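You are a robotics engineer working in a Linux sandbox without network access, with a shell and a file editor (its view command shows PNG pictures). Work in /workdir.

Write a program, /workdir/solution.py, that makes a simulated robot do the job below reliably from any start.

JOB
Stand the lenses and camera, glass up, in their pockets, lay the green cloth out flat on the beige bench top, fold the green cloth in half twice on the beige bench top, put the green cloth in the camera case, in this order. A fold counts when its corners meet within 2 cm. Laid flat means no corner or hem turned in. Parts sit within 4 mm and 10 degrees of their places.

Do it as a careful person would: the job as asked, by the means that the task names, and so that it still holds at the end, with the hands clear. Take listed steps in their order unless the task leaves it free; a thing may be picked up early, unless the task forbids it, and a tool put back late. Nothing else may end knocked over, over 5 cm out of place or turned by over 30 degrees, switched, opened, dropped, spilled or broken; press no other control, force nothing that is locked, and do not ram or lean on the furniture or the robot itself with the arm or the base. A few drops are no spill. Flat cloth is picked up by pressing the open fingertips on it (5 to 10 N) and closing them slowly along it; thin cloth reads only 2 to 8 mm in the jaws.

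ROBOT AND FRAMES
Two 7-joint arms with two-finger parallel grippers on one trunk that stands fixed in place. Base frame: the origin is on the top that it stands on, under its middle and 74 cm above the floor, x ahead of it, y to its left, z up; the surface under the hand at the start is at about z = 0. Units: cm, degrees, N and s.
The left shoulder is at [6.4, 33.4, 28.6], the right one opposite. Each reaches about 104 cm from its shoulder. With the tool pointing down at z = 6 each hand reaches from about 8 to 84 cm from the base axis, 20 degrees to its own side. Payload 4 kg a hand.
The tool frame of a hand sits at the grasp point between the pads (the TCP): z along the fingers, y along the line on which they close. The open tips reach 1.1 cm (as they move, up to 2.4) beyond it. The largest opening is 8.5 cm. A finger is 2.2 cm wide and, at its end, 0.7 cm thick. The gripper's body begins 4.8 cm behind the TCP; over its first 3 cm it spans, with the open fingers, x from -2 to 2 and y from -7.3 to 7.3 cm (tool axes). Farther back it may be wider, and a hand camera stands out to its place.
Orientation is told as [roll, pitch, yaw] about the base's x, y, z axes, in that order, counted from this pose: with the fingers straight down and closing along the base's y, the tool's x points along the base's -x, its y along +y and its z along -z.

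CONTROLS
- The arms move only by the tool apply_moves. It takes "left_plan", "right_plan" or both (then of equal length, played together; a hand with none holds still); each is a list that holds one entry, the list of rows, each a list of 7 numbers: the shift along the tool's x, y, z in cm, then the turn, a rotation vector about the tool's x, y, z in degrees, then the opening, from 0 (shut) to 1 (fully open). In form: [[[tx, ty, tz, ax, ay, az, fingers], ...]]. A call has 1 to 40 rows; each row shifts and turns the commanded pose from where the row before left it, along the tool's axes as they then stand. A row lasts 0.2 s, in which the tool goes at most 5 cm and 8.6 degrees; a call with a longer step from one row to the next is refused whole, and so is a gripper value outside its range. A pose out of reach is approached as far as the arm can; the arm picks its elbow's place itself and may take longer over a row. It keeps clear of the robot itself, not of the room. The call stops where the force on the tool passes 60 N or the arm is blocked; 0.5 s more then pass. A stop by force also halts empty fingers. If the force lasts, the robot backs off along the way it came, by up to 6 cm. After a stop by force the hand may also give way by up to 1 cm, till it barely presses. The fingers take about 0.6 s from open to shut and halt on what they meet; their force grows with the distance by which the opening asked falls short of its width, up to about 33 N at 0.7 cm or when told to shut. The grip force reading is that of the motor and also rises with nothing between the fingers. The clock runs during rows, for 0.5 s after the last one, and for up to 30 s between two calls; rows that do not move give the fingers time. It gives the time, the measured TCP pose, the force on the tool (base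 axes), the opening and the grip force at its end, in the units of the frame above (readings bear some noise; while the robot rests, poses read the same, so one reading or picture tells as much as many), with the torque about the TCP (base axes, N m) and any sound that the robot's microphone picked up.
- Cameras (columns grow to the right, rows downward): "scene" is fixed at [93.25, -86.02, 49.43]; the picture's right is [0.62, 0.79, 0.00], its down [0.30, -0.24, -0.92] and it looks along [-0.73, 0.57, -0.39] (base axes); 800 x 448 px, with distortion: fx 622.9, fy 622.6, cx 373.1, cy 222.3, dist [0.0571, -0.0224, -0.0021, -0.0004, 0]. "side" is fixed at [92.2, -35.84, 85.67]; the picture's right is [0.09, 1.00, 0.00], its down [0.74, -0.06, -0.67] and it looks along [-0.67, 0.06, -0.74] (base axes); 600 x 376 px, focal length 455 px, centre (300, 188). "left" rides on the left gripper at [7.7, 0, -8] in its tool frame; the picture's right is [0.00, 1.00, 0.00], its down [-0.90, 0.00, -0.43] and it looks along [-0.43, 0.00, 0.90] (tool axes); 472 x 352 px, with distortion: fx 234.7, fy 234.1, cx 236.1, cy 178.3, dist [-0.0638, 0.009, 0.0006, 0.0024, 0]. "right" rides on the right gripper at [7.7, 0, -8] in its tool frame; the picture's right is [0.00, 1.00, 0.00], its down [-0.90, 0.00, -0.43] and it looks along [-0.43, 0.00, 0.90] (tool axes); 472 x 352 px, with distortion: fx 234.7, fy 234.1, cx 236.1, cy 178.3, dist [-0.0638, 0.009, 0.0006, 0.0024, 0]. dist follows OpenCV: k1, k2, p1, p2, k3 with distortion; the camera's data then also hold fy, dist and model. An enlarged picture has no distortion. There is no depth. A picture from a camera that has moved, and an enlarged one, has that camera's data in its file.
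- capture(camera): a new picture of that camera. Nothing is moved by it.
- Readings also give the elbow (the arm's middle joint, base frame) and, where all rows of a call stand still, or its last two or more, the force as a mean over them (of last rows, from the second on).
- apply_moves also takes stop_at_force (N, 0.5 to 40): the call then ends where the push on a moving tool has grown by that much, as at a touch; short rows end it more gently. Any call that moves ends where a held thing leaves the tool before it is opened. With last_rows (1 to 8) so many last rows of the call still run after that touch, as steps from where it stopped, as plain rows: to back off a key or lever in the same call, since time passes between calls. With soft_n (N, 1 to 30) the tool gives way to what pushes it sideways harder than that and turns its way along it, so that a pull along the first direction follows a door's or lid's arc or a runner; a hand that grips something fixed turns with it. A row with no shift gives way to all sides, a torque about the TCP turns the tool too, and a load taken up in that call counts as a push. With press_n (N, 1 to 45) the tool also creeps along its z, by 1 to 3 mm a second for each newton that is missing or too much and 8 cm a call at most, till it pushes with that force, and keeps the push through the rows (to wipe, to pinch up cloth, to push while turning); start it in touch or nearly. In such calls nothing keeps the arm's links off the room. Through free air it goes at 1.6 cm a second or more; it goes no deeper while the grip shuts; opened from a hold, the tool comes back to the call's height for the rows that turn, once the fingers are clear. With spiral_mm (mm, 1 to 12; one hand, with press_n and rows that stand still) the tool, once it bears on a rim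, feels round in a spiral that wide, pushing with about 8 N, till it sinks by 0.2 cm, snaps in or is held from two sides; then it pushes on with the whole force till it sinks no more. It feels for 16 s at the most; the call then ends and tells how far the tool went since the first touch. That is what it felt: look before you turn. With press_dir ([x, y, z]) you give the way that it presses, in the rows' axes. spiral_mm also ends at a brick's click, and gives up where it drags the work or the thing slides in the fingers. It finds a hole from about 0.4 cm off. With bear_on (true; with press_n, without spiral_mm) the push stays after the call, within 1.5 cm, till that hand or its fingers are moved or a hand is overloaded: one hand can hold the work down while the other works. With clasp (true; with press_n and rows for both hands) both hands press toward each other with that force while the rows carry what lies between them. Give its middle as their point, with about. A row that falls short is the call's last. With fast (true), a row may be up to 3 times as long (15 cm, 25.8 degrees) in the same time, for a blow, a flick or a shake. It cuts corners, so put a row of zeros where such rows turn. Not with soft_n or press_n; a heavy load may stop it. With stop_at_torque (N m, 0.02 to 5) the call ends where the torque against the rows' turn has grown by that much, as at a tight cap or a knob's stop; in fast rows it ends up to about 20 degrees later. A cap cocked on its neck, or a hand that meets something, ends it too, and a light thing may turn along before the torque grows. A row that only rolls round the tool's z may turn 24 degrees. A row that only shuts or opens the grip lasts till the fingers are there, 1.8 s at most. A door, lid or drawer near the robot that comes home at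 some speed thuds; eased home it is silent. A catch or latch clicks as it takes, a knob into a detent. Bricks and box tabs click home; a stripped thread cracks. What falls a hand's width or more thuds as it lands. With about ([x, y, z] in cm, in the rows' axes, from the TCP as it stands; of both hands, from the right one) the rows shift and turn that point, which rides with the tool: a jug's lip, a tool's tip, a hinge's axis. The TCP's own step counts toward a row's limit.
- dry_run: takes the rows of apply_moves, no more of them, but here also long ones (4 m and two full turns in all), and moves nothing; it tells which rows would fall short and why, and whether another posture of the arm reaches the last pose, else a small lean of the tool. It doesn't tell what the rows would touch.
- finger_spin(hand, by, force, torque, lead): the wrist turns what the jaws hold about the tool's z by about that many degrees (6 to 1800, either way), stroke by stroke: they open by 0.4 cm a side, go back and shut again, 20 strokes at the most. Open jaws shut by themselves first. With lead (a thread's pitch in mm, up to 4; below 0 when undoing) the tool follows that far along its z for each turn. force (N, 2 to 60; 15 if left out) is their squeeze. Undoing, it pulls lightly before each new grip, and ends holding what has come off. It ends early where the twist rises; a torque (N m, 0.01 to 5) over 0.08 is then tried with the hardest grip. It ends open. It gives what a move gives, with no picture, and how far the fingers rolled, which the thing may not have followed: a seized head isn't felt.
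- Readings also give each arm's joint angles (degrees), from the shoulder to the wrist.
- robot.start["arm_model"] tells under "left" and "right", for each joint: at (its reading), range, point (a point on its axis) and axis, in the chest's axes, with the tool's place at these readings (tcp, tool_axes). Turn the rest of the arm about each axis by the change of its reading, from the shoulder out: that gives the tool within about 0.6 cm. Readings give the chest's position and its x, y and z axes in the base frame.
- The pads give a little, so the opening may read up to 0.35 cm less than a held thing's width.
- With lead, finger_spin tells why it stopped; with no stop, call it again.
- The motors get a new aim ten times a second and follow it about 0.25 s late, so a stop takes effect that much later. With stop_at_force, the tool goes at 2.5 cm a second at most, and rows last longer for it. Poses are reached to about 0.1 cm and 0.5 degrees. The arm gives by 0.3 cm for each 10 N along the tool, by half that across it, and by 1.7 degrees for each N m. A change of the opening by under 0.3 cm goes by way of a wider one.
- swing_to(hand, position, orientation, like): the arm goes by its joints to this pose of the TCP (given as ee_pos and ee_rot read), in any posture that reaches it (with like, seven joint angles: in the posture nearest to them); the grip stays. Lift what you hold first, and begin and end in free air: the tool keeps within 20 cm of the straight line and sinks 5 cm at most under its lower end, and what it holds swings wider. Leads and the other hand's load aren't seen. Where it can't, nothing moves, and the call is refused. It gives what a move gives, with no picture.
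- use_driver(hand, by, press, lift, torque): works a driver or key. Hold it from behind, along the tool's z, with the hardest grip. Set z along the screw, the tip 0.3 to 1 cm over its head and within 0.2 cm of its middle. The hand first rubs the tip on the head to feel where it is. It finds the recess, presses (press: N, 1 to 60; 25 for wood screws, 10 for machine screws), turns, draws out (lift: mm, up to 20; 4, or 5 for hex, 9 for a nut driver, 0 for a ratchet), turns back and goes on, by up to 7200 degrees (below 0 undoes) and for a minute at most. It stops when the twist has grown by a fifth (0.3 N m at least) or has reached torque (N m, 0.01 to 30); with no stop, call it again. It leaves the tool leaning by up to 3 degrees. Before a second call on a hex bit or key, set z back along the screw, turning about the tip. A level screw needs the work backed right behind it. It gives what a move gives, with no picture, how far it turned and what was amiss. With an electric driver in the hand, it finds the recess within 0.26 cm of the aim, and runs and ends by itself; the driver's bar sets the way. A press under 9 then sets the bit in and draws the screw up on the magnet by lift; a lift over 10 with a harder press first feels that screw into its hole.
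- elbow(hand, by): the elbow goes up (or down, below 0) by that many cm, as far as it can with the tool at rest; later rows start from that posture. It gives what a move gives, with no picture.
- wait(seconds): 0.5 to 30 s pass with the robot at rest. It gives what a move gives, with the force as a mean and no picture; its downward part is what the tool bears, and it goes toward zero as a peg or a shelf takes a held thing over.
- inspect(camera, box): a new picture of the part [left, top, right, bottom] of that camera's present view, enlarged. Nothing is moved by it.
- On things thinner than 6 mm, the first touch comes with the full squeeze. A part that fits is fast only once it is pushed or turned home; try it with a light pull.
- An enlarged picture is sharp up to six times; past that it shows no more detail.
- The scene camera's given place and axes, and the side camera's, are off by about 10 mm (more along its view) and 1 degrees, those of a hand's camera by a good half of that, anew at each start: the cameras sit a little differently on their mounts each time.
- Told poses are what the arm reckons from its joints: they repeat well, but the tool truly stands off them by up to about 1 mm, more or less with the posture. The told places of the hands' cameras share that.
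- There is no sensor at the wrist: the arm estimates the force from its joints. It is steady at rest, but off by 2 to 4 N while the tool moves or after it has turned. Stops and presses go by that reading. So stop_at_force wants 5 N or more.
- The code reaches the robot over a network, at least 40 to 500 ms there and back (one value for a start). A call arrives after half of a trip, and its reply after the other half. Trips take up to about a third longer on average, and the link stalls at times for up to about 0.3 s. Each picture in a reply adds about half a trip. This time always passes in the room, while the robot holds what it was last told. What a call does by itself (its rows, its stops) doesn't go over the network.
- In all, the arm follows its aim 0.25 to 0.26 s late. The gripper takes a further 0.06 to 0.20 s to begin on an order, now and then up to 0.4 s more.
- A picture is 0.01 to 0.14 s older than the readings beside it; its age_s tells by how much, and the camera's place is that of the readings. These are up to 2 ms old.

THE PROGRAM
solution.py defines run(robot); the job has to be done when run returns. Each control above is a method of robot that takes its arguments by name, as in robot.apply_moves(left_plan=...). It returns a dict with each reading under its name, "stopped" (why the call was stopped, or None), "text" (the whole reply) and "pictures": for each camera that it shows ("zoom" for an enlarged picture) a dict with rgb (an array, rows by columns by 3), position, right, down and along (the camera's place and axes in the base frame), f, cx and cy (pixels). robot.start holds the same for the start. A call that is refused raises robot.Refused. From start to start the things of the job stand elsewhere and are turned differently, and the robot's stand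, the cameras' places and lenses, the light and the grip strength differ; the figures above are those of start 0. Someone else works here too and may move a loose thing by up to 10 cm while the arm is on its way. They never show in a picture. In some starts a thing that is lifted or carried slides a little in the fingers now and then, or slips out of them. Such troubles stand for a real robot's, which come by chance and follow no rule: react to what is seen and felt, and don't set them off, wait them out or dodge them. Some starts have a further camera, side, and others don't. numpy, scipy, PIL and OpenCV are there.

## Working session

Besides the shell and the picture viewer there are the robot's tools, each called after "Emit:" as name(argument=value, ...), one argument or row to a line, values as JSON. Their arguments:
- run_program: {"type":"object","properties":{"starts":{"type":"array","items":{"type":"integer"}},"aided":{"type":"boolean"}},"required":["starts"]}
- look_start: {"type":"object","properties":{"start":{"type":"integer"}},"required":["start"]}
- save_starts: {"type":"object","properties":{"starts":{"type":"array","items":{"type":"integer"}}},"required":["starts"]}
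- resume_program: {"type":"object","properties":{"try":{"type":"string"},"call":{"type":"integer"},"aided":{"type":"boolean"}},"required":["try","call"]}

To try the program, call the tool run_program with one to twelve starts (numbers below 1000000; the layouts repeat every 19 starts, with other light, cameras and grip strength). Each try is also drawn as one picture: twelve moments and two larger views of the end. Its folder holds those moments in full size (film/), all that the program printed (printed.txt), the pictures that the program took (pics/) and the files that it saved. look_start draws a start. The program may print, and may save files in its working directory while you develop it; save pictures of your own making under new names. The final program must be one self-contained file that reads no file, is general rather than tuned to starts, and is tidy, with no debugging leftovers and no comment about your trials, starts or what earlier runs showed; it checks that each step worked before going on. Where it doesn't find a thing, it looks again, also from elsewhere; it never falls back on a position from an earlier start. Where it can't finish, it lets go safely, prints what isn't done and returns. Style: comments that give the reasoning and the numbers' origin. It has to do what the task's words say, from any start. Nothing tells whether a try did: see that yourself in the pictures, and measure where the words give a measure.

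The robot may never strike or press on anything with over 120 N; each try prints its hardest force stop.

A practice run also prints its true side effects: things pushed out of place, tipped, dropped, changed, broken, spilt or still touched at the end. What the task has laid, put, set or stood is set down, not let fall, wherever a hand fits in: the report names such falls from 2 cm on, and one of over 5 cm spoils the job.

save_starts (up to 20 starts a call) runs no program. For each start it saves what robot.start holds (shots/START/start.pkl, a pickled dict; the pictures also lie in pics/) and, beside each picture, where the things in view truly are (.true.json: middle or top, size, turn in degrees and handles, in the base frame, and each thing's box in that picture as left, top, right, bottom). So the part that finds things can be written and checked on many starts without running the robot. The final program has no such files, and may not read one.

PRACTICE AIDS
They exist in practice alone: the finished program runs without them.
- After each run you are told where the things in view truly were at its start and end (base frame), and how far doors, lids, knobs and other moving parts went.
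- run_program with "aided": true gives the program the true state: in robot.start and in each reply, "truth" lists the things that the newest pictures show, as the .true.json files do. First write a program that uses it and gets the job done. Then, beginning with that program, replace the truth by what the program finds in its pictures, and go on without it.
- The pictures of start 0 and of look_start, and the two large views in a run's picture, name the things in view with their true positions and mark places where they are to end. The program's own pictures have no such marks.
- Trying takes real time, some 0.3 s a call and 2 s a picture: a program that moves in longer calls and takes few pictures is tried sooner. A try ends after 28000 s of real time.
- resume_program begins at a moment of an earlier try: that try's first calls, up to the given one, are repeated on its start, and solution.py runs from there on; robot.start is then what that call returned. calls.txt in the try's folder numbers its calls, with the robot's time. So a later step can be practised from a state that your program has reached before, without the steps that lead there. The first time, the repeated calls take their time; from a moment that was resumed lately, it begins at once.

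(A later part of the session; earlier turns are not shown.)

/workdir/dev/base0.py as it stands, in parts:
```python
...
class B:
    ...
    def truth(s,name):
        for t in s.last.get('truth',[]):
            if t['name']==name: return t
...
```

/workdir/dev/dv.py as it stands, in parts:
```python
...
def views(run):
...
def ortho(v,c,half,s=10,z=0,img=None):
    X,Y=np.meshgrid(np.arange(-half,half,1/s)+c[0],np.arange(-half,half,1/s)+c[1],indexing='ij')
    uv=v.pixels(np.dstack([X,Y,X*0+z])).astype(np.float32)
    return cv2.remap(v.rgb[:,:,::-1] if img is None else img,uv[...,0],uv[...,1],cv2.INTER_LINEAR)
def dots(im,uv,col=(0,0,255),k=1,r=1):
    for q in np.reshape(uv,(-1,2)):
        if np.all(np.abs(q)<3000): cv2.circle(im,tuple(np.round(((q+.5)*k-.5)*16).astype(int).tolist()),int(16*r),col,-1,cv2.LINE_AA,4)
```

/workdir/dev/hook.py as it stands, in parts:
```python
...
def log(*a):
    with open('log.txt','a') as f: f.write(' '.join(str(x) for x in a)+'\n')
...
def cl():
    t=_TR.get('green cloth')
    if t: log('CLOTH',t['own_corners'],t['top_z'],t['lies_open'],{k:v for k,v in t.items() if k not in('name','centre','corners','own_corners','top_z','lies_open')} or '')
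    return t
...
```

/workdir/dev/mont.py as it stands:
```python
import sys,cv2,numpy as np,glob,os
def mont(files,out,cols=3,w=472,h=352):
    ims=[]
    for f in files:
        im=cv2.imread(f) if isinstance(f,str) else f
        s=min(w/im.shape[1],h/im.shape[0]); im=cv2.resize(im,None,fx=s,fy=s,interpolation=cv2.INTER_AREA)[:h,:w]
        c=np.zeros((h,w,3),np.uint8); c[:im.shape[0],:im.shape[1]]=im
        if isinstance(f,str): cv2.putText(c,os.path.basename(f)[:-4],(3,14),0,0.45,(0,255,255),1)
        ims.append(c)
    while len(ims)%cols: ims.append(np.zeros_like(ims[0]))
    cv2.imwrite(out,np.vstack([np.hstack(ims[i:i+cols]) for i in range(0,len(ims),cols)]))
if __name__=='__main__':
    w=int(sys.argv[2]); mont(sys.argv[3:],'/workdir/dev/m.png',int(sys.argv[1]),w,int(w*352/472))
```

Emit:
run_program(
  starts=[0,1,3,2,4,7,5,6,8,10,11,9],
  aided=true,
)

```text
start 0: the program ran to its end; ended at 330 s after 162 calls; force stops 0; side effects: none; picture: runs/008_start0/film.png
truly, at the start (base frame, cm): silver lens middle [45.5, 8.2, 2.8], turned -157.0 degrees; black lens middle [30.3, 17.3, 2.7], turned -10.0 degrees; gold lens middle [51.9, 5.3, 3.0], turned 37.0 degrees; blue camera middle [50.6, 14.5, 2.0], turned 2.0 degrees; green cloth middle [27.1, -67.5, 1.6], its own corners [[22.1, -74.5, 0.1], [17.9, -68.2, 0.1], [40.0, -69.1, 0.1], [25.5, -75.7, 0.1]], 27% lying open; beige bench top top [16.5, -19.5, 0.0], turned 90.0 degrees; camera case top [39.9, -9.0, 1.3], turned 90.0 degrees; camera kit board middle [36.5, -4.5, 0.5], turned 90.0 degrees; camera case middle [36.5, -9.0, 2.2], turned 90.0 degrees
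truly, at the end (base frame, cm): silver lens middle [45.5, 8.2, 2.8], turned -157.0 degrees; black lens middle [30.3, 17.3, 2.7], turned -10.0 degrees; gold lens middle [51.9, 5.3, 3.0], turned 37.0 degrees; blue camera middle [50.6, 14.5, 2.0], turned 2.0 degrees; green cloth middle [40.1, -9.3, 1.7], its own corners [[47.7, -17.9, 1.6], [35.6, -5.6, 1.8], [46.1, -18.9, 4.1], [48.6, -16.5, 1.4]], 26% lying open; beige bench top top [16.5, -19.5, 0.0], turned 90.0 degrees; camera case top [39.9, -8.8, 1.3], turned 90.0 degrees; camera case middle [36.5, -8.8, 2.2], turned 90.0 degrees; camera kit board middle [36.5, -4.5, 0.5], turned 90.0 degrees

start 1: the program crashed; ended at 116 s after 55 calls; force stops 0; side effects: backdrop is still touched; picture: runs/008_start1/film.png
truly, at the start (base frame, cm): silver lens middle [51.8, 7.2, 2.8], turned 45.0 degrees; black lens middle [33.1, 8.6, 3.6], turned 64.0 degrees; gold lens middle [43.8, 23.5, 2.1], turned -167.0 degrees; blue camera middle [40.0, 14.5, 2.0], turned 169.0 degrees; green cloth middle [28.1, -77.1, 1.7], its own corners [[29.9, -85.4, 0.1], [19.5, -80.7, 0.2], [36.5, -66.8, 0.1], [33.5, -82.6, 0.1]], 23% lying open; beige bench top top [16.5, -19.5, 0.0], turned 90.0 degrees; camera case top [39.9, -9.0, 1.3], turned 90.0 degrees; camera kit board middle [36.5, -4.5, 0.5], turned 90.0 degrees; camera case middle [36.5, -9.0, 2.2], turned 90.0 degrees
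truly, at the end (base frame, cm): silver lens middle [51.8, 7.2, 2.8], turned 45.0 degrees; black lens middle [33.1, 8.6, 3.6], turned 64.0 degrees; gold lens middle [43.8, 23.5, 2.1], turned -167.0 degrees; blue camera middle [40.0, 14.5, 2.0], turned 169.0 degrees; green cloth middle [56.3, -37.4, 22.0], its own corners [[59.1, -47.5, 37.4], [54.3, -25.4, 28.4], [51.5, -31.6, 3.0], [61.4, -48.7, 6.6]], 12% lying open; beige bench top top [16.5, -19.5, 0.0], turned 90.0 degrees; camera case top [39.8, -8.7, 1.3], turned 91.0 degrees
Traceback (most recent call last):
  File "solution.py", line 797, in run
    spread(2.2,yaws,23,2.0,True); release(rig,HANDS,5)
    ~~~~~~^^^^^^^^^^^^^^^^^^^^^^
  File "solution.py", line 771, in spread
    both([(48,22),(58,37)],less=2 if feel else 0.3)
    ~~~~^^^^^^^^^^^^^^^^^^^^^^^^^^^^^^^^^^^^^^^^^^^
  File "solution.py", line 770, in both
    def both(way,less=0,**k): carry(rig,{h:[((x,ys[h]-SIDE[h]*less,z),yaws[h]) for x,z in way] for h in HANDS},**k)
                              ~~~~~^^^^^^^^^^^^^^^^^^^^^^^^^^^^^^^^^^^^^^^^^^^^^^^^^^^^^^^^^^^^^^^^^^^^^^^^^^^^^^^^
  File "solution.py", line 742, in carry
    rig.glide({h:[easy_pose(h,np.array(t,float),y) for t,y in w] for h,w in ways.items()},speed=speed,**k)
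    ~~~~~~~~~^^^^^^^^^^^^^^^^^^^^^^^^^^^^^^^^^^^^^^^^^^^^^^^^^^^^^^^^^^^^^^^^^^^^^^^^^^^^^^^^^^^^^^^^^^^^^
  File "solution.py", line 298, in glide
    raise Trouble(stopped)
<run_path>.Trouble: stopped in row 21 (right hand): the arm was blocked; the commanded pose is now the measured one

start 3: the program ran to its end; ended at 284 s after 151 calls; force stops 0; side effects: none; picture: runs/008_start3/film.png
truly, at the start (base frame, cm): silver lens middle [53.9, 49.9, 1.9], turned -162.0 degrees; black lens middle [36.7, 40.5, 3.6], turned -156.0 degrees; gold lens middle [31.6, 35.6, 3.0], turned 71.0 degrees; blue camera middle [42.8, 44.6, 2.4], turned -61.0 degrees; green cloth middle [23.2, -37.6, 2.0], its own corners [[19.7, -47.1, 0.1], [14.1, -37.3, 0.2], [32.0, -37.2, 0.1], [25.2, -44.0, 0.1]], 22% lying open; beige bench top top [16.5, 10.5, 0.0], turned 90.0 degrees; camera case top [39.9, 21.0, 1.3], turned 90.0 degrees; camera kit board middle [36.5, 25.5, 0.5], turned 90.0 degrees; camera case middle [36.5, 21.0, 2.2], turned 90.0 degrees
truly, at the end (base frame, cm): silver lens middle [53.9, 49.9, 1.9], turned -162.0 degrees; black lens middle [36.7, 40.5, 3.6], turned -156.0 degrees; gold lens middle [31.6, 35.6, 3.0], turned 71.0 degrees; blue camera middle [42.8, 44.6, 2.4], turned -61.0 degrees; green cloth middle [41.4, -1.4, 0.4], its own corners [[47.7, -7.1, 2.3], [47.8, -7.8, 0.2], [48.9, -10.8, 0.1], [47.4, -7.8, 1.0]], 26% lying open; beige bench top top [16.5, 10.5, 0.0], turned 90.0 degrees; camera case top [39.9, 21.0, 1.3], turned 90.0 degrees; camera case middle [36.5, 21.0, 2.2], turned 90.0 degrees; camera kit board middle [36.5, 25.5, 0.5], turned 90.0 degrees

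start 2: the program crashed; ended at 127 s after 59 calls; force stops 0; side effects: backdrop is still touched; picture: runs/008_start2/film.png
truly, at the start (base frame, cm): silver lens middle [42.5, 14.3, 1.9], turned -89.0 degrees; black lens middle [38.0, 8.0, 3.6], turned -99.0 degrees; gold lens middle [54.9, 10.7, 2.1], turned 26.0 degrees; blue camera middle [34.6, 19.2, 2.0], turned 90.0 degrees; green cloth middle [24.6, -73.0, 1.5], its own corners [[24.4, -80.4, 0.1], [15.1, -78.6, 0.1], [33.2, -68.0, 0.1], [28.7, -79.7, 0.2]], 25% lying open; camera case top [39.9, -9.0, 1.3], turned 90.0 degrees; camera kit board middle [36.5, -4.5, 0.5], turned 90.0 degrees; camera case middle [36.5, -9.0, 2.2], turned 90.0 degrees
truly, at the end (base frame, cm): silver lens middle [42.5, 14.3, 1.9], turned -89.0 degrees; black lens middle [38.0, 8.0, 3.6], turned -99.0 degrees; gold lens middle [54.9, 10.7, 2.1], turned 26.0 degrees; blue camera middle [34.6, 19.2, 2.0], turned 90.0 degrees; green cloth middle [39.7, -49.4, 1.0], its own corners [[42.2, -33.5, 0.1], [34.5, -34.5, 0.1], [38.5, -60.7, 0.8], [36.2, -46.5, 1.9]], 31% lying open; beige bench top top [16.5, -19.5, 0.0], turned 90.0 degrees; camera case top [39.9, -9.0, 1.3], turned 90.0 degrees; camera case middle [36.5, -9.0, 2.2], turned 90.0 degrees; camera kit board middle [36.5, -4.5, 0.5], turned 90.0 degrees
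Traceback (most recent call last):
  File "solution.py", line 786, in run
    grab('left',T+[0,-10,0],lambda t,o:length(t[0]-tip_of(rig,'right'))-t[2]/20)
    ~~~~^^^^^^^^^^^^^^^^^^^^^^^^^^^^^^^^^^^^^^^^^^^^^^^^^^^^^^^^^^^^^^^^^^^^^^^^
  File "solution.py", line 767, in grab
    raise Trouble('no pinch')
<run_path>.Trouble: no pinch

start 4: the program ran to its end; ended at 292 s after 152 calls; force stops 0; side effects: none; picture: runs/008_start4/film.png
truly, at the start (base frame, cm): silver lens middle [51.7, 13.4, 2.4], turned 142.0 degrees; black lens middle [29.2, 6.0, 3.6], turned -3.0 degrees; gold lens middle [33.8, 15.3, 1.1], turned -179.0 degrees; blue camera middle [26.1, 21.8, 2.0], turned -97.0 degrees; green cloth middle [26.1, -71.9, 1.7], its own corners [[26.2, -82.3, 0.1], [17.0, -76.5, 0.1], [33.8, -69.0, 0.1], [29.9, -76.2, 0.2]], 22% lying open; beige bench top top [16.5, -19.5, 0.0], turned 90.0 degrees; camera case top [39.9, -9.0, 1.3], turned 90.0 degrees; camera kit board middle [36.5, -4.5, 0.5], turned 90.0 degrees; camera case middle [36.5, -9.0, 2.2], turned 90.0 degrees
truly, at the end (base frame, cm): silver lens middle [51.7, 13.4, 2.4], turned 142.0 degrees; black lens middle [29.2, 6.0, 3.6], turned -3.0 degrees; gold lens middle [33.8, 15.3, 1.1], turned -179.0 degrees; blue camera middle [26.1, 21.8, 2.0], turned -97.0 degrees; green cloth middle [39.7, -12.0, 2.0], its own corners [[48.5, -12.0, 1.6], [47.3, -18.9, 4.1], [42.6, -20.3, 4.2], [44.5, -21.2, 4.7]], 24% lying open; beige bench top top [16.5, -19.5, 0.0], turned 90.0 degrees; camera case top [39.9, -9.0, 1.3], turned 90.0 degrees; camera case middle [36.5, -9.0, 2.2], turned 90.0 degrees; camera kit board middle [36.5, -4.5, 0.5], turned 90.0 degrees

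start 7: the program ran to its end; ended at 310 s after 155 calls; force stops 0; side effects: none; picture: runs/008_start7/film.png
truly, at the start (base frame, cm): silver lens middle [48.7, 40.1, 2.8], turned -154.0 degrees; black lens middle [21.4, 36.6, 3.6], turned -179.0 degrees; gold lens middle [40.2, 41.5, 3.0], turned -92.0 degrees; blue camera middle [35.6, 39.5, 2.9], turned -159.0 degrees; green cloth middle [28.6, -42.7, 1.8], its own corners [[27.4, -50.4, 0.1], [19.3, -44.1, 0.3], [39.7, -37.8, 0.1], [30.5, -50.1, 0.2]], 26% lying open; beige bench top top [16.5, 10.5, 0.0], turned 90.0 degrees; camera case top [39.9, 21.0, 1.3], turned 90.0 degrees; camera kit board middle [36.5, 25.5, 0.5], turned 90.0 degrees; camera case middle [36.5, 21.0, 2.2], turned 90.0 degrees
truly, at the end (base frame, cm): silver lens middle [48.7, 40.1, 2.8], turned -154.0 degrees; black lens middle [21.4, 36.6, 3.6], turned -179.0 degrees; gold lens middle [40.2, 41.5, 3.0], turned -92.0 degrees; blue camera middle [35.6, 39.5, 2.9], turned -159.0 degrees; green cloth middle [41.2, -2.6, 0.4], its own corners [[49.4, -9.9, 0.3], [48.4, -8.8, 0.1], [50.2, -10.3, 0.1], [50.4, -12.7, 0.2]], 28% lying open; beige bench top top [16.5, 10.5, 0.0], turned 90.0 degrees; camera case top [39.9, 21.0, 1.3], turned 90.0 degrees; camera case middle [36.5, 21.0, 2.2], turned 90.0 degrees; camera kit board middle [36.5, 25.5, 0.5], turned 90.0 degrees

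start 5: the program ran to its end; ended at 279 s after 149 calls; force stops 0; side effects: none; picture: runs/008_start5/film.png
truly, at the start (base frame, cm): silver lens middle [45.8, 10.8, 2.8], turned 53.0 degrees; black lens middle [27.7, 6.5, 3.6], turned -69.0 degrees; gold lens middle [54.3, 6.0, 2.1], turned 79.0 degrees; blue camera middle [29.8, 21.2, 2.0], turned 48.0 degrees; green cloth middle [21.8, -78.6, 2.0], its own corners [[21.3, -86.5, 0.1], [12.6, -82.6, 1.3], [27.6, -73.3, 0.3], [23.7, -85.7, 0.1]], 19% lying open; beige bench top top [16.5, -19.5, 0.0], turned 90.0 degrees; camera case top [39.9, -9.0, 1.3], turned 90.0 degrees; camera kit board middle [36.5, -4.5, 0.5], turned 90.0 degrees; camera case middle [36.5, -9.0, 2.2], turned 90.0 degrees
truly, at the end (base frame, cm): silver lens middle [45.8, 10.8, 2.8], turned 53.0 degrees; black lens middle [27.7, 6.5, 3.6], turned -69.0 degrees; gold lens middle [54.3, 6.0, 2.1], turned 79.0 degrees; blue camera middle [29.8, 21.2, 2.0], turned 48.0 degrees; green cloth middle [40.4, -10.3, 1.8], its own corners [[48.9, -19.9, 1.4], [44.5, -19.8, 3.9], [50.2, -15.7, 1.4], [48.6, -16.8, 1.4]], 27% lying open; beige bench top top [16.5, -19.5, 0.0], turned 90.0 degrees; camera case top [39.9, -9.0, 1.3], turned 90.0 degrees; camera case middle [36.5, -9.0, 2.2], turned 90.0 degrees; camera kit board middle [36.5, -4.5, 0.5], turned 90.0 degrees

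start 6: the program ran to its end; ended at 367 s after 187 calls; force stops 0; side effects: none; picture: runs/008_start6/film.png
truly, at the start (base frame, cm): silver lens middle [44.6, 14.4, 1.9], turned 19.0 degrees; black lens middle [51.6, 14.8, 1.4], turned -175.0 degrees; gold lens middle [33.3, 14.7, 1.1], turned -179.0 degrees; blue camera middle [55.5, 5.9, 2.0], turned 180.0 degrees; green cloth middle [28.1, -74.6, 1.9], its own corners [[26.9, -81.3, 0.1], [18.8, -74.3, 0.1], [39.7, -71.5, 0.1], [30.5, -81.5, 0.2]], 22% lying open; beige bench top top [16.5, -19.5, 0.0], turned 90.0 degrees; camera case top [39.9, -9.0, 1.3], turned 90.0 degrees; camera kit board middle [36.5, -4.5, 0.5], turned 90.0 degrees; camera case middle [36.5, -9.0, 2.2], turned 90.0 degrees
truly, at the end (base frame, cm): silver lens middle [44.6, 14.4, 1.9], turned 19.0 degrees; black lens middle [51.6, 14.8, 1.4], turned -175.0 degrees; gold lens middle [33.3, 14.7, 1.1], turned -179.0 degrees; blue camera middle [55.5, 5.9, 2.0], turned 180.0 degrees; green cloth middle [41.4, -22.3, 1.8], its own corners [[37.3, -3.9, 4.0], [51.0, -28.2, 0.2], [54.0, -29.0, 1.0], [51.8, -30.2, 0.1]], 32% lying open; beige bench top top [16.5, -19.5, 0.0], turned 90.0 degrees; camera case top [39.9, -9.0, 1.3], turned 90.0 degrees; camera case middle [36.5, -9.0, 2.2], turned 90.0 degrees; camera kit board middle [36.5, -4.5, 0.5], turned 90.0 degrees

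start 8: the program crashed; ended at 127 s after 54 calls; force stops 0; side effects: backdrop is still touched; picture: runs/008_start8/film.png
truly, at the start (base frame, cm): silver lens middle [35.2, 43.5, 2.4], turned -64.0 degrees; black lens middle [25.1, 37.3, 3.6], turned 90.0 degrees; gold lens middle [32.8, 35.4, 3.0], turned 102.0 degrees; blue camera middle [42.6, 45.4, 1.5], turned -87.0 degrees; green cloth middle [22.5, -44.7, 1.7], its own corners [[17.2, -51.1, 0.1], [12.2, -42.0, 0.1], [34.4, -44.4, 0.1], [21.1, -51.2, 2.8]], 24% lying open; beige bench top top [16.5, 10.5, 0.0], turned 90.0 degrees; camera case top [39.9, 21.0, 1.3], turned 90.0 degrees; camera kit board middle [36.5, 25.5, 0.5], turned 90.0 degrees; camera case middle [36.5, 21.0, 2.2], turned 90.0 degrees
truly, at the end (base frame, cm): silver lens middle [35.2, 43.5, 2.4], turned -64.0 degrees; black lens middle [25.1, 37.3, 3.6], turned 90.0 degrees; gold lens middle [32.8, 35.4, 3.0], turned 102.0 degrees; blue camera middle [42.6, 45.4, 1.5], turned -87.0 degrees; green cloth middle [56.4, -29.7, 21.4], its own corners [[58.8, -42.7, 38.1], [54.8, -20.3, 27.4], [57.3, -23.5, 3.3], [54.2, -42.4, 3.6]], 11% lying open; beige bench top top [16.5, 10.5, 0.0], turned 90.0 degrees; camera case top [39.9, 21.0, 1.3], turned 90.0 degrees
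Traceback (most recent call last):
  File "solution.py", line 797, in run
    spread(2.2,yaws,23,2.0,True); release(rig,HANDS,5)
    ~~~~~~^^^^^^^^^^^^^^^^^^^^^^
  File "solution.py", line 771, in spread
    both([(48,22),(58,37)],less=2 if feel else 0.3)
    ~~~~^^^^^^^^^^^^^^^^^^^^^^^^^^^^^^^^^^^^^^^^^^^
  File "solution.py", line 770, in both
    def both(way,less=0,**k): carry(rig,{h:[((x,ys[h]-SIDE[h]*less,z),yaws[h]) for x,z in way] for h in HANDS},**k)
                              ~~~~~^^^^^^^^^^^^^^^^^^^^^^^^^^^^^^^^^^^^^^^^^^^^^^^^^^^^^^^^^^^^^^^^^^^^^^^^^^^^^^^^
  File "solution.py", line 742, in carry
    rig.glide({h:[easy_pose(h,np.array(t,float),y) for t,y in w] for h,w in ways.items()},speed=speed,**k)
    ~~~~~~~~~^^^^^^^^^^^^^^^^^^^^^^^^^^^^^^^^^^^^^^^^^^^^^^^^^^^^^^^^^^^^^^^^^^^^^^^^^^^^^^^^^^^^^^^^^^^^^
  File "solution.py", line 298, in glide
    raise Trouble(stopped)
<run_path>.Trouble: stopped in row 21 (right hand): the arm was blocked; the commanded pose is now the measured one

start 10: the program crashed; ended at 209 s after 109 calls; force stops 0; side effects: backdrop is still touched; picture: runs/008_start10/film.png
truly, at the start (base frame, cm): silver lens middle [47.6, 13.6, 2.4], turned -94.0 degrees; black lens middle [38.4, 7.1, 3.6], turned 174.0 degrees; gold lens middle [52.4, 10.8, 3.0], turned -122.0 degrees; blue camera middle [33.6, 14.6, 2.4], turned -169.0 degrees; green cloth middle [24.9, -75.2, 1.8], its own corners [[23.6, -84.9, 0.1], [15.5, -78.7, 0.1], [34.7, -73.0, 0.1], [26.4, -82.2, 0.2]], 24% lying open; beige bench top top [16.5, -19.5, 0.0], turned 90.0 degrees; camera case top [39.9, -9.0, 1.3], turned 90.0 degrees; camera kit board middle [36.5, -4.5, 0.5], turned 90.0 degrees; camera case middle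 [36.5, -9.0, 2.2], turned 90.0 degrees
truly, at the end (base frame, cm): silver lens middle [47.6, 13.6, 2.4], turned -94.0 degrees; black lens middle [38.4, 7.1, 3.6], turned 174.0 degrees; gold lens middle [52.4, 10.8, 3.0], turned -122.0 degrees; blue camera middle [33.6, 14.6, 2.4], turned -169.0 degrees; green cloth middle [47.7, -49.7, 5.3], its own corners [[58.9, -32.1, 2.1], [47.4, -37.0, 0.1], [30.4, -64.4, 0.1], [49.6, -54.0, 24.5]], 40% lying open; beige bench top top [16.5, -19.5, 0.0], turned 90.0 degrees; camera case top [39.9, -9.0, 1.3], turned 90.0 degrees; camera case middle [36.5, -9.0, 2.2], turned 90.0 degrees; camera kit board middle [36.5, -4.5, 0.5], turned 90.0 degrees
Traceback (most recent call last):
  File "solution.py", line 797, in run
    spread(2.2,yaws,23,2.0,True); release(rig,HANDS,5)
    ~~~~~~^^^^^^^^^^^^^^^^^^^^^^
  File "solution.py", line 771, in spread
    both([(48,22),(58,37)],less=2 if feel else 0.3)
    ~~~~^^^^^^^^^^^^^^^^^^^^^^^^^^^^^^^^^^^^^^^^^^^
  File "solution.py", line 770, in both
    def both(way,less=0,**k): carry(rig,{h:[((x,ys[h]-SIDE[h]*less,z),yaws[h]) for x,z in way] for h in HANDS},**k)
                              ~~~~~^^^^^^^^^^^^^^^^^^^^^^^^^^^^^^^^^^^^^^^^^^^^^^^^^^^^^^^^^^^^^^^^^^^^^^^^^^^^^^^^
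  File "solution.py", line 742, in carry
    rig.glide({h:[easy_pose(h,np.array(t,float),y) for t,y in w] for h,w in ways.items()},speed=speed,**k)
    ~~~~~~~~~^^^^^^^^^^^^^^^^^^^^^^^^^^^^^^^^^^^^^^^^^^^^^^^^^^^^^^^^^^^^^^^^^^^^^^^^^^^^^^^^^^^^^^^^^^^^^
  File "solution.py", line 298, in glide
    raise Trouble(stopped)
<run_path>.Trouble: stopped in row 14 (left hand): the held thing left the tool; the commanded pose is now the measured one

start 11: the program ran to its end; ended at 269 s after 148 calls; force stops 0; side effects: none; picture: runs/008_start11/film.png
truly, at the start (base frame, cm): silver lens middle [39.0, 8.5, 2.8], turned 85.0 degrees; black lens middle [25.1, 7.3, 3.6], turned 90.0 degrees; gold lens middle [48.8, 11.4, 3.0], turned -37.0 degrees; blue camera middle [28.1, 22.4, 2.0], turned -46.0 degrees; green cloth middle [27.0, -72.6, 2.0], its own corners [[26.6, -82.1, 0.1], [17.3, -76.5, 0.1], [34.3, -68.1, 0.1], [28.7, -77.9, 1.4]], 24% lying open; beige bench top top [16.5, -19.5, 0.0], turned 90.0 degrees; camera case top [39.9, -9.0, 1.3], turned 90.0 degrees; camera kit board middle [36.5, -4.5, 0.5], turned 90.0 degrees; camera case middle [36.5, -9.0, 2.2], turned 90.0 degrees
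truly, at the end (base frame, cm): silver lens middle [39.2, 9.5, 2.8], turned 82.0 degrees; black lens middle [25.0, 18.7, 1.4], turned -1.0 degrees; gold lens middle [48.8, 11.4, 3.0], turned -37.0 degrees; blue camera middle [28.3, 22.7, 2.0], turned -46.0 degrees; green cloth middle [41.0, -9.0, 1.8], its own corners [[49.4, -2.5, 1.6], [45.7, -3.7, 4.0], [46.4, -3.0, 4.8], [48.8, -3.0, 2.9]], 22% lying open; beige bench top top [16.5, -19.5, 0.0], turned 90.0 degrees; camera case top [34.0, 8.4, 4.8], turned 89.0 degrees; camera kit board middle [36.5, -4.5, 0.5], turned 90.0 degrees; camera case middle [30.5, 8.4, 5.0], turned 89.0 degrees

start 9: the program crashed; ended at 129 s after 55 calls; force stops 1, the hardest at 63 N; side effects: backdrop is still touched; picture: runs/008_start9/film.png
truly, at the start (base frame, cm): silver lens middle [40.1, 47.8, 1.9], turned 0.0 degrees; black lens middle [35.3, 44.7, 1.4], turned 0.0 degrees; gold lens middle [36.4, 54.1, 2.1], turned 20.0 degrees; blue camera middle [55.5, 36.3, 2.4], turned -109.0 degrees; green cloth middle [24.8, -38.3, 1.6], its own corners [[21.4, -46.1, 0.1], [14.0, -38.5, 1.0], [39.0, -30.8, 0.1], [25.1, -45.9, 0.3]], 28% lying open; beige bench top top [16.5, 10.5, 0.0], turned 90.0 degrees; camera case top [39.9, 21.0, 1.3], turned 90.0 degrees; camera case middle [36.5, 21.0, 2.2], turned 90.0 degrees; camera kit board middle [36.5, 25.5, 0.5], turned 90.0 degrees
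truly, at the end (base frame, cm): silver lens middle [40.1, 47.8, 1.9], turned 0.0 degrees; black lens middle [35.3, 44.7, 1.4], turned 0.0 degrees; gold lens middle [36.4, 54.1, 2.1], turned 20.0 degrees; blue camera middle [55.5, 36.3, 2.4], turned -109.0 degrees; green cloth middle [31.8, -31.0, 4.4], its own corners [[42.0, -27.0, 10.2], [27.7, -21.1, 13.5], [13.8, -41.7, 0.2], [29.0, -24.5, 4.8]], 31% lying open; beige bench top top [16.5, 10.5, 0.0], turned 90.0 degrees; camera case top [39.9, 21.0, 1.3], turned 90.0 degrees
Traceback (most recent call last):
  File "solution.py", line 797, in run
    spread(2.2,yaws,23,2.0,True); release(rig,HANDS,5)
    ~~~~~~^^^^^^^^^^^^^^^^^^^^^^
  File "solution.py", line 771, in spread
    both([(48,22),(58,37)],less=2 if feel else 0.3)
    ~~~~^^^^^^^^^^^^^^^^^^^^^^^^^^^^^^^^^^^^^^^^^^^
  File "solution.py", line 770, in both
    def both(way,less=0,**k): carry(rig,{h:[((x,ys[h]-SIDE[h]*less,z),yaws[h]) for x,z in way] for h in HANDS},**k)
                              ~~~~~^^^^^^^^^^^^^^^^^^^^^^^^^^^^^^^^^^^^^^^^^^^^^^^^^^^^^^^^^^^^^^^^^^^^^^^^^^^^^^^^
  File "solution.py", line 742, in carry
    rig.glide({h:[easy_pose(h,np.array(t,float),y) for t,y in w] for h,w in ways.items()},speed=speed,**k)
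    ~~~~~~~~~^^^^^^^^^^^^^^^^^^^^^^^^^^^^^^^^^^^^^^^^^^^^^^^^^^^^^^^^^^^^^^^^^^^^^^^^^^^^^^^^^^^^^^^^^^^^^
  File "solution.py", line 298, in glide
    raise Trouble(stopped)
<run_path>.Trouble: stopped in row 11 (right hand): the force on the tool passed its limit at 63 N (the readings are from after the stop) (hand on the other arm); the commanded pose is now the measured one
```

```bash
cd /workdir && for s in 0 3 4 7 5 6 11 10; do echo "== $s $(grep VARIANT runs/008_start$s/log.txt)"; grep -E "PINCH" runs/008_start$s/log.txt | awk '{printf "%s:%s/%s ",$3,$4,$5}'; echo; grep -E "STRETCH|^span" runs/008_start$s/log.txt | cut -c1-60| tr '\n' ' '; echo; grep -B1 -E "SURVEY" runs/008_start$s/log.txt | grep -v '^--' | sed 's/SURVEY \(\w*\) area \([0-9]*\) .* gaps/   \1 \2 gaps/; s/edge.*//' | paste - - | cut -c1-250; done
```

```text
== 0 VARIANT bite 1.6 h 1.0 fold2 a
3.0:ok/0.2 3.0:ok/0.17 3.0:ok/0.17 1.6:MISS/0.0 2.6:ok/0.2 1.6:ok/0.17 1.6:ok/0.17 1.6:ok/0.17 2.3:ok/0.17 2.3:MISS/0.0 3.3:ok/0.24 3.0:ok/0.27 2.3:ok/0.14 
span 26.001513644928906 span 31.292702148053575 STRETCH stopped in row 8 (left hand): the force on the tool  span 31.567088594930095 
CLOTH [[23.6, -56.6, 2.1], [23.3, -24.6, 1.6], [54.5, -26.6, 0.1], [54.2, -58.3, 0.1]] 2.1 0.85 	   rough 1070 gaps [0.48 0.09 0.25 0.18] sides [33.46 32.39 33.36 31.79] wav 0.89 
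CLOTH [[54.8, -58.2, 0.7], [56.1, -24.3, 0.1], [21.6, -22.0, 0.1], [21.6, -57.1, 1.5]] 1.5 0.95 	   flat 1216 gaps [0.25 0.4  0.61 0.83] sides [34.85 34.23 35.28 35.39] wav 0.49 
CLOTH [[55.6, -58.7, 0.2], [56.8, -24.8, 0.1], [56.8, -23.5, 0.9], [56.2, -58.8, 0.2]] 1.0 0.5 	   fold1 625 gaps [0.07 0.18 0.21 0.09] sides [35.77 17.36 35.62 17.57] wav 0.49 
CLOTH [[56.2, -57.6, 0.1], [43.5, -45.2, 1.1], [55.2, -58.4, 0.4], [56.8, -57.5, 0.1]] 2.9 0.23 	   fold2 295 gaps [0.02 0.14 0.12 0.14] sides [15.12 16.68 17.16 18.5 ] wav 0.97 
== 3 VARIANT bite 3.0 h 1.0 fold2 a
3.0:ok/0.21 3.0:ok/0.15 3.0:MISS/0.0 3.7:ok/0.11 3.0:ok/0.15 3.0:ok/0.21 3.0:ok/0.21 3.0:ok/1.08 3.7:ok/0.29 3.7:ok/0.87 4.4:ok/0.87 
span 34.84712911735461 span 29.086662994983577 STRETCH stopped in row 8 (right hand): the force on the tool span 30.792780762226517 
CLOTH [[20.4, -18.2, 1.4], [22.2, -50.0, 0.3], [56.9, -50.2, 0.1], [53.4, -18.4, 0.1]] 2.7 0.92 	   rough 1160 gaps [0.74 1.35 0.26 0.21] sides [33.31 35.77 33.45 34.51] wav 1.68 
CLOTH [[55.2, -15.1, 0.1], [55.5, -49.1, 0.9], [24.6, -50.9, 2.7], [25.5, -19.2, 1.6]] 2.7 0.9 	   flat 1138 gaps [1.25 0.57 1.26 0.92] sides [34.13 33.56 35.85 32.69] wav 1.02 
CLOTH [[55.1, -15.3, 0.1], [55.5, -48.6, 0.9], [56.4, -50.8, 1.9], [55.2, -18.1, 0.2]] 2.2 0.47 	   fold1 586 gaps [0.18 0.05 0.38 0.82] sides [36.04 15.64 36.02 16.63] wav 0.82 
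CLOTH [[55.2, -48.5, 2.2], [55.8, -48.6, 0.2], [56.5, -51.6, 0.1], [55.2, -48.5, 0.9]] 2.7 0.25 	   fold2 329 gaps [0.21 0.16 0.38 1.45] sides [17.62 16.04 18.49 18.49] wav 1.28 
== 4 VARIANT bite 3.0 h 1.0 fold2 c
3.0:ok/0.16 3.0:MISS/0.0 3.7:ok/0.21 3.0:ok/0.16 3.0:ok/0.21 3.0:ok/0.21 3.0:ok/0.16 3.0:ok/0.21 3.7:ok/0.16 4.4:ok/0.21 4.4:ok/0.96 
span 36.35151363632143 span 30.56906504778107 STRETCH None span 31.958136921247604 
CLOTH [[23.0, -24.3, 2.1], [21.4, -57.1, 1.7], [52.5, -60.1, 0.2], [54.0, -24.9, 0.1]] 2.9 0.91 	   rough 1138 gaps [0.04 0.4  0.2  0.18] sides [35.63 32.17 35.18 33.13] wav 1.07 
CLOTH [[56.8, -23.3, 0.1], [56.4, -57.5, 1.2], [22.8, -58.4, 1.7], [23.0, -23.1, 1.5]] 1.7 0.97 	   flat 1251 gaps [0.25 0.08 0.87 0.75] sides [35.58 34.47 35.61 34.76] wav 0.77 
CLOTH [[56.5, -22.8, 0.1], [56.4, -56.7, 1.3], [52.0, -58.0, 1.4], [52.5, -22.9, 1.4]] 1.6 0.5 	   fold1 621 gaps [0.06 0.09 1.6  0.72] sides [35.47 16.94 36.5  16.63] wav 1.32 
CLOTH [[57.4, -53.0, 1.4], [57.0, -56.9, 1.2], [52.3, -58.0, 0.4], [53.9, -59.3, 0.1]] 2.8 0.25 	   fold2 308 gaps [0.16 0.11 0.4  0.12] sides [15.77 16.88 16.15 18.29] wav 2.48 
== 7 VARIANT bite 1.6 h 2.5 fold2 c
3.0:ok/0.82 3.0:ok/0.2 3.0:ok/0.2 1.6:MISS/0.0 2.6:ok/0.17 1.6:MISS/0.0 2.6:ok/0.07 1.6:ok/0.17 1.6:ok/0.17 2.3:ok/0.2 3.0:ok/0.17 3.0:ok/0.17 
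span 38.066724620942765 span 30.177426331199474 STRETCH None span 32.123151008051536 
CLOTH [[22.6, -17.5, 1.3], [23.0, -50.8, 1.0], [53.1, -53.4, 0.1], [53.2, -18.1, 0.1]] 1.6 0.91 	   rough 1138 gaps [0.59 0.17 0.08 0.2 ] sides [34.22 32.85 35.45 32.92] wav 1.26 
CLOTH [[56.7, -17.1, 0.7], [54.8, -51.1, 0.8], [20.4, -51.1, 0.7], [22.2, -16.9, 1.2]] 1.4 0.96 	   flat 1235 gaps [0.17 0.13 1.29 0.4 ] sides [34.27 35.03 35.64 35.74] wav 0.88 
CLOTH [[56.5, -17.0, 0.6], [54.9, -51.0, 0.8], [57.0, -53.0, 0.5], [58.5, -17.7, -0.2]] 1.6 0.51 	   fold1 653 gaps [0.13 0.09 0.12 0.7 ] sides [35.61 17.48 36.77 17.88] wav 0.66 
CLOTH [[54.7, -54.3, 0.4], [54.9, -50.6, 0.6], [57.0, -52.6, 0.2], [57.1, -55.0, 0.2]] 2.6 0.28 	   fold2 360 gaps [0.23 0.48 0.66 0.93] sides [19.4  18.54 19.79 18.59] wav 0.78 
== 5 VARIANT bite 3.0 h 1.0 fold2 d
3.0:ok/0.21 3.0:ok/0.15 3.0:ok/0.15 3.0:ok/0.21 3.0:ok/0.21 3.0:ok/0.15 3.0:ok/0.15 3.7:ok/0.21 3.0:ok/0.21 4.4:ok/0.29 3.7:ok/0.15 
span 36.07457456349671 span 27.15067787349613 STRETCH stopped in row 8 (right hand): the force on the tool span 30.55510515734606 
CLOTH [[17.1, -26.9, 0.1], [51.4, -21.7, 0.3], [54.5, -56.8, 0.1], [19.8, -55.9, 0.9]] 1.5 0.93 	   rough 1167 gaps [0.63 1.6  0.2  0.31] sides [32.37 35.66 35.5  32.95] wav 1.39 
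CLOTH [[56.8, -22.7, 1.0], [21.9, -25.0, 0.3], [23.3, -58.2, 1.5], [56.6, -57.2, 0.1]] 1.7 0.96 	   flat 1224 gaps [0.53 1.13 0.84 0.24] sides [34.24 34.89 35.77 35.  ] wav 0.72 
CLOTH [[57.4, -22.8, 0.9], [55.5, -23.1, 1.4], [58.3, -56.9, 0.3], [56.5, -56.9, 0.1]] 1.6 0.5 	   fold1 636 gaps [0.15 0.09 0.43 0.86] sides [36.02 18.27 35.9  17.75] wav 0.91 
CLOTH [[57.6, -53.9, 2.3], [55.2, -53.4, 3.0], [58.3, -55.9, -0.2], [56.5, -56.2, 0.1]] 3.1 0.22 	   fold2 287 gaps [0.49 0.77 1.29 0.15] sides [16.02 18.52 15.58 18.4 ] wav 0.98 
== 6 VARIANT bite 1.6 h 2.5 fold2 d
3.0:ok/0.16 3.0:ok/0.23 3.0:ok/0.16 3.0:ok/0.16 3.0:ok/0.21 3.0:ok/0.16 1.6:ok/0.13 1.6:ok/0.13 1.6:ok/0.16 1.6:ok/0.08 2.3:ok/0.16 1.6:ok/0.21 3.0:ok/0.83 
span 32.53871242862072 span 27.498211119350085 STRETCH stopped in row 8 (right hand): the force on the tool span 30.776249713752765 span 39.87883824987694 span 28.502896865823036 STRETCH stopped in row 6 (right hand): the force on the tool span 29.17181800831053 
CLOTH [[22.0, -25.3, 2.5], [34.7, -20.6, 3.2], [51.3, -49.6, 0.1], [21.1, -56.3, 0.1]] 3.2 0.63 	   rough 810 gaps [2.01 0.25 0.24 1.23] sides [35.15 32.43 35.88 15.08] wav 2.28 
CLOTH [[22.5, -25.7, 1.9], [52.6, -22.9, 0.8], [54.1, -57.9, 0.5], [23.0, -55.5, 1.7]] 3.0 0.86 	   rough 1079 gaps [0.66 0.14 0.54 0.44] sides [31.08 32.99 36.08 32.07] wav 1.55 
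CLOTH [[57.2, -22.3, 0.1], [21.7, -23.2, 0.3], [22.5, -57.5, 0.1], [56.8, -56.9, 0.1]] 0.8 0.97 	   flat 1240 gaps [0.51 1.13 0.78 0.86] sides [34.94 35.48 35.87 35.95] wav 0.89 
CLOTH [[57.7, -22.2, 0.1], [58.7, -22.3, 0.0], [58.6, -56.5, 1.2], [56.2, -56.8, 0.1]] 1.5 0.5 	   fold1 640 gaps [0.1  0.33 0.23 0.63] sides [35.78 19.38 35.57 17.45] wav 0.70 
CLOTH [[42.8, -41.2, 0.2], [56.2, -54.0, 0.5], [59.0, -54.9, 0.9], [56.5, -55.5, 0.1]] 3.3 0.24 	   fold2 317 gaps [0.1  0.39 0.41 0.22] sides [14.2  20.32 14.84 18.39] wav 2.31 
== 11 VARIANT bite 2.3 h 1.0 fold2 e
3.0:ok/0.64 3.0:ok/0.16 3.0:ok/0.21 2.3:ok/0.16 2.3:ok/0.21 2.3:ok/0.16 2.3:ok/0.16 3.0:ok/0.21 2.3:ok/0.16 3.7:ok/0.28 3.7:ok/0.44 
span 35.331350668760734 span 28.116824767750817 STRETCH None span 32.05060165639608 
CLOTH [[24.5, -24.0, 1.7], [24.6, -56.7, 0.7], [52.3, -55.7, 0.1], [45.8, -21.1, 0.1]] 2.5 0.79 	   rough 1006 gaps [1.58 0.12 0.19 0.23] sides [34.35 31.24 35.47 24.96] wav 1.59 
CLOTH [[55.5, -21.3, 0.1], [55.6, -55.6, 0.7], [21.5, -57.5, 0.9], [21.5, -24.1, 1.1]] 1.4 0.96 	   flat 1222 gaps [0.91 0.22 1.37 0.41] sides [34.13 34.75 35.58 35.36] wav 0.88 
CLOTH [[55.7, -21.5, 0.1], [56.0, -55.2, 1.0], [57.1, -56.2, 1.5], [54.4, -22.2, 0.8]] 1.5 0.5 	   fold1 627 gaps [0.11 0.15 0.12 1.06] sides [35.85 17.52 35.55 17.73] wav 0.88 
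CLOTH [[55.8, -22.4, 0.1], [50.9, -23.6, 1.0], [51.3, -25.2, 1.2], [54.8, -22.8, 0.5]] 4.2 0.23 	   fold2 303 gaps [0.82 0.59 0.24 0.44] sides [16.3  18.72 14.22 20.91] wav 1.34 
== 10 VARIANT bite 1.6 h 2.5 fold2 e
3.0:ok/0.17 3.0:ok/0.2 3.0:ok/0.17 3.0:MISS/0.0 3.7:ok/0.17 3.0:ok/0.17 3.0:ok/0.17 
span 29.606245377803557 span 17.306626443246515 STRETCH stopped in row 4 (right hand): the force on the tool span 26.13816111945984 span 41.70085743380831 span 32.76534733427993 
CLOTH [[29.9, -49.8, 0.9], [30.4, -26.4, 0.2], [57.5, -34.9, 0.1], [41.9, -44.6, 0.1]] 3.1 0.69 	   rough 883 gaps [0.34 0.51 0.1  0.11] sides [33.92 25.75 23.52 30.02] wav 6.96 
```

```bash
cd /workdir && cat > dev/t5.py <<'E'
from dv import *
import re
ims=[]
for s in map(int,sys.argv[2:]):
    V=views(f'{sys.argv[1]}_start{s}'); L=open(f'/workdir/runs/{sys.argv[1]}_start{s}/log.txt').read().split('\n'); got={}
    for l in L:
        m=re.match(r'\s+view (\d+)',l)
        if m: n=int(m[1])
        if l.startswith('SURVEY'): got[l.split()[1]]=n
        if l.startswith('END'): got['end']=n
    for k,half in (('rough',21),('flat',21),('fold1',20),('fold2',13),('end',15)):
        if k not in got: ims.append(np.zeros((9,9,3),np.uint8)); continue
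        v=V[got[k]]; t=v.truth['green cloth']; c=t['centre']; sc=150/half; im=ortho(v,c,half,sc); im=np.clip(im*(200/np.percentile(im,90)),0,255).astype(np.uint8)
        for q in t['own_corners']: dots(im,[(q[1]-c[1]+half)*sc,(q[0]-c[0]+half)*sc],r=1.5)
        cv2.putText(im,f'{s} {k}',(3,12),0,0.45,(0,0,0),1); ims.append(im)
mont(ims,'/workdir/dev/m.png',5,300,300)
E
cd dev && python3 t5.py 008 0 3 4 7 && cp m.png m2.png && python3 t5.py 008 5 6 11
```

```text
(no output)
```

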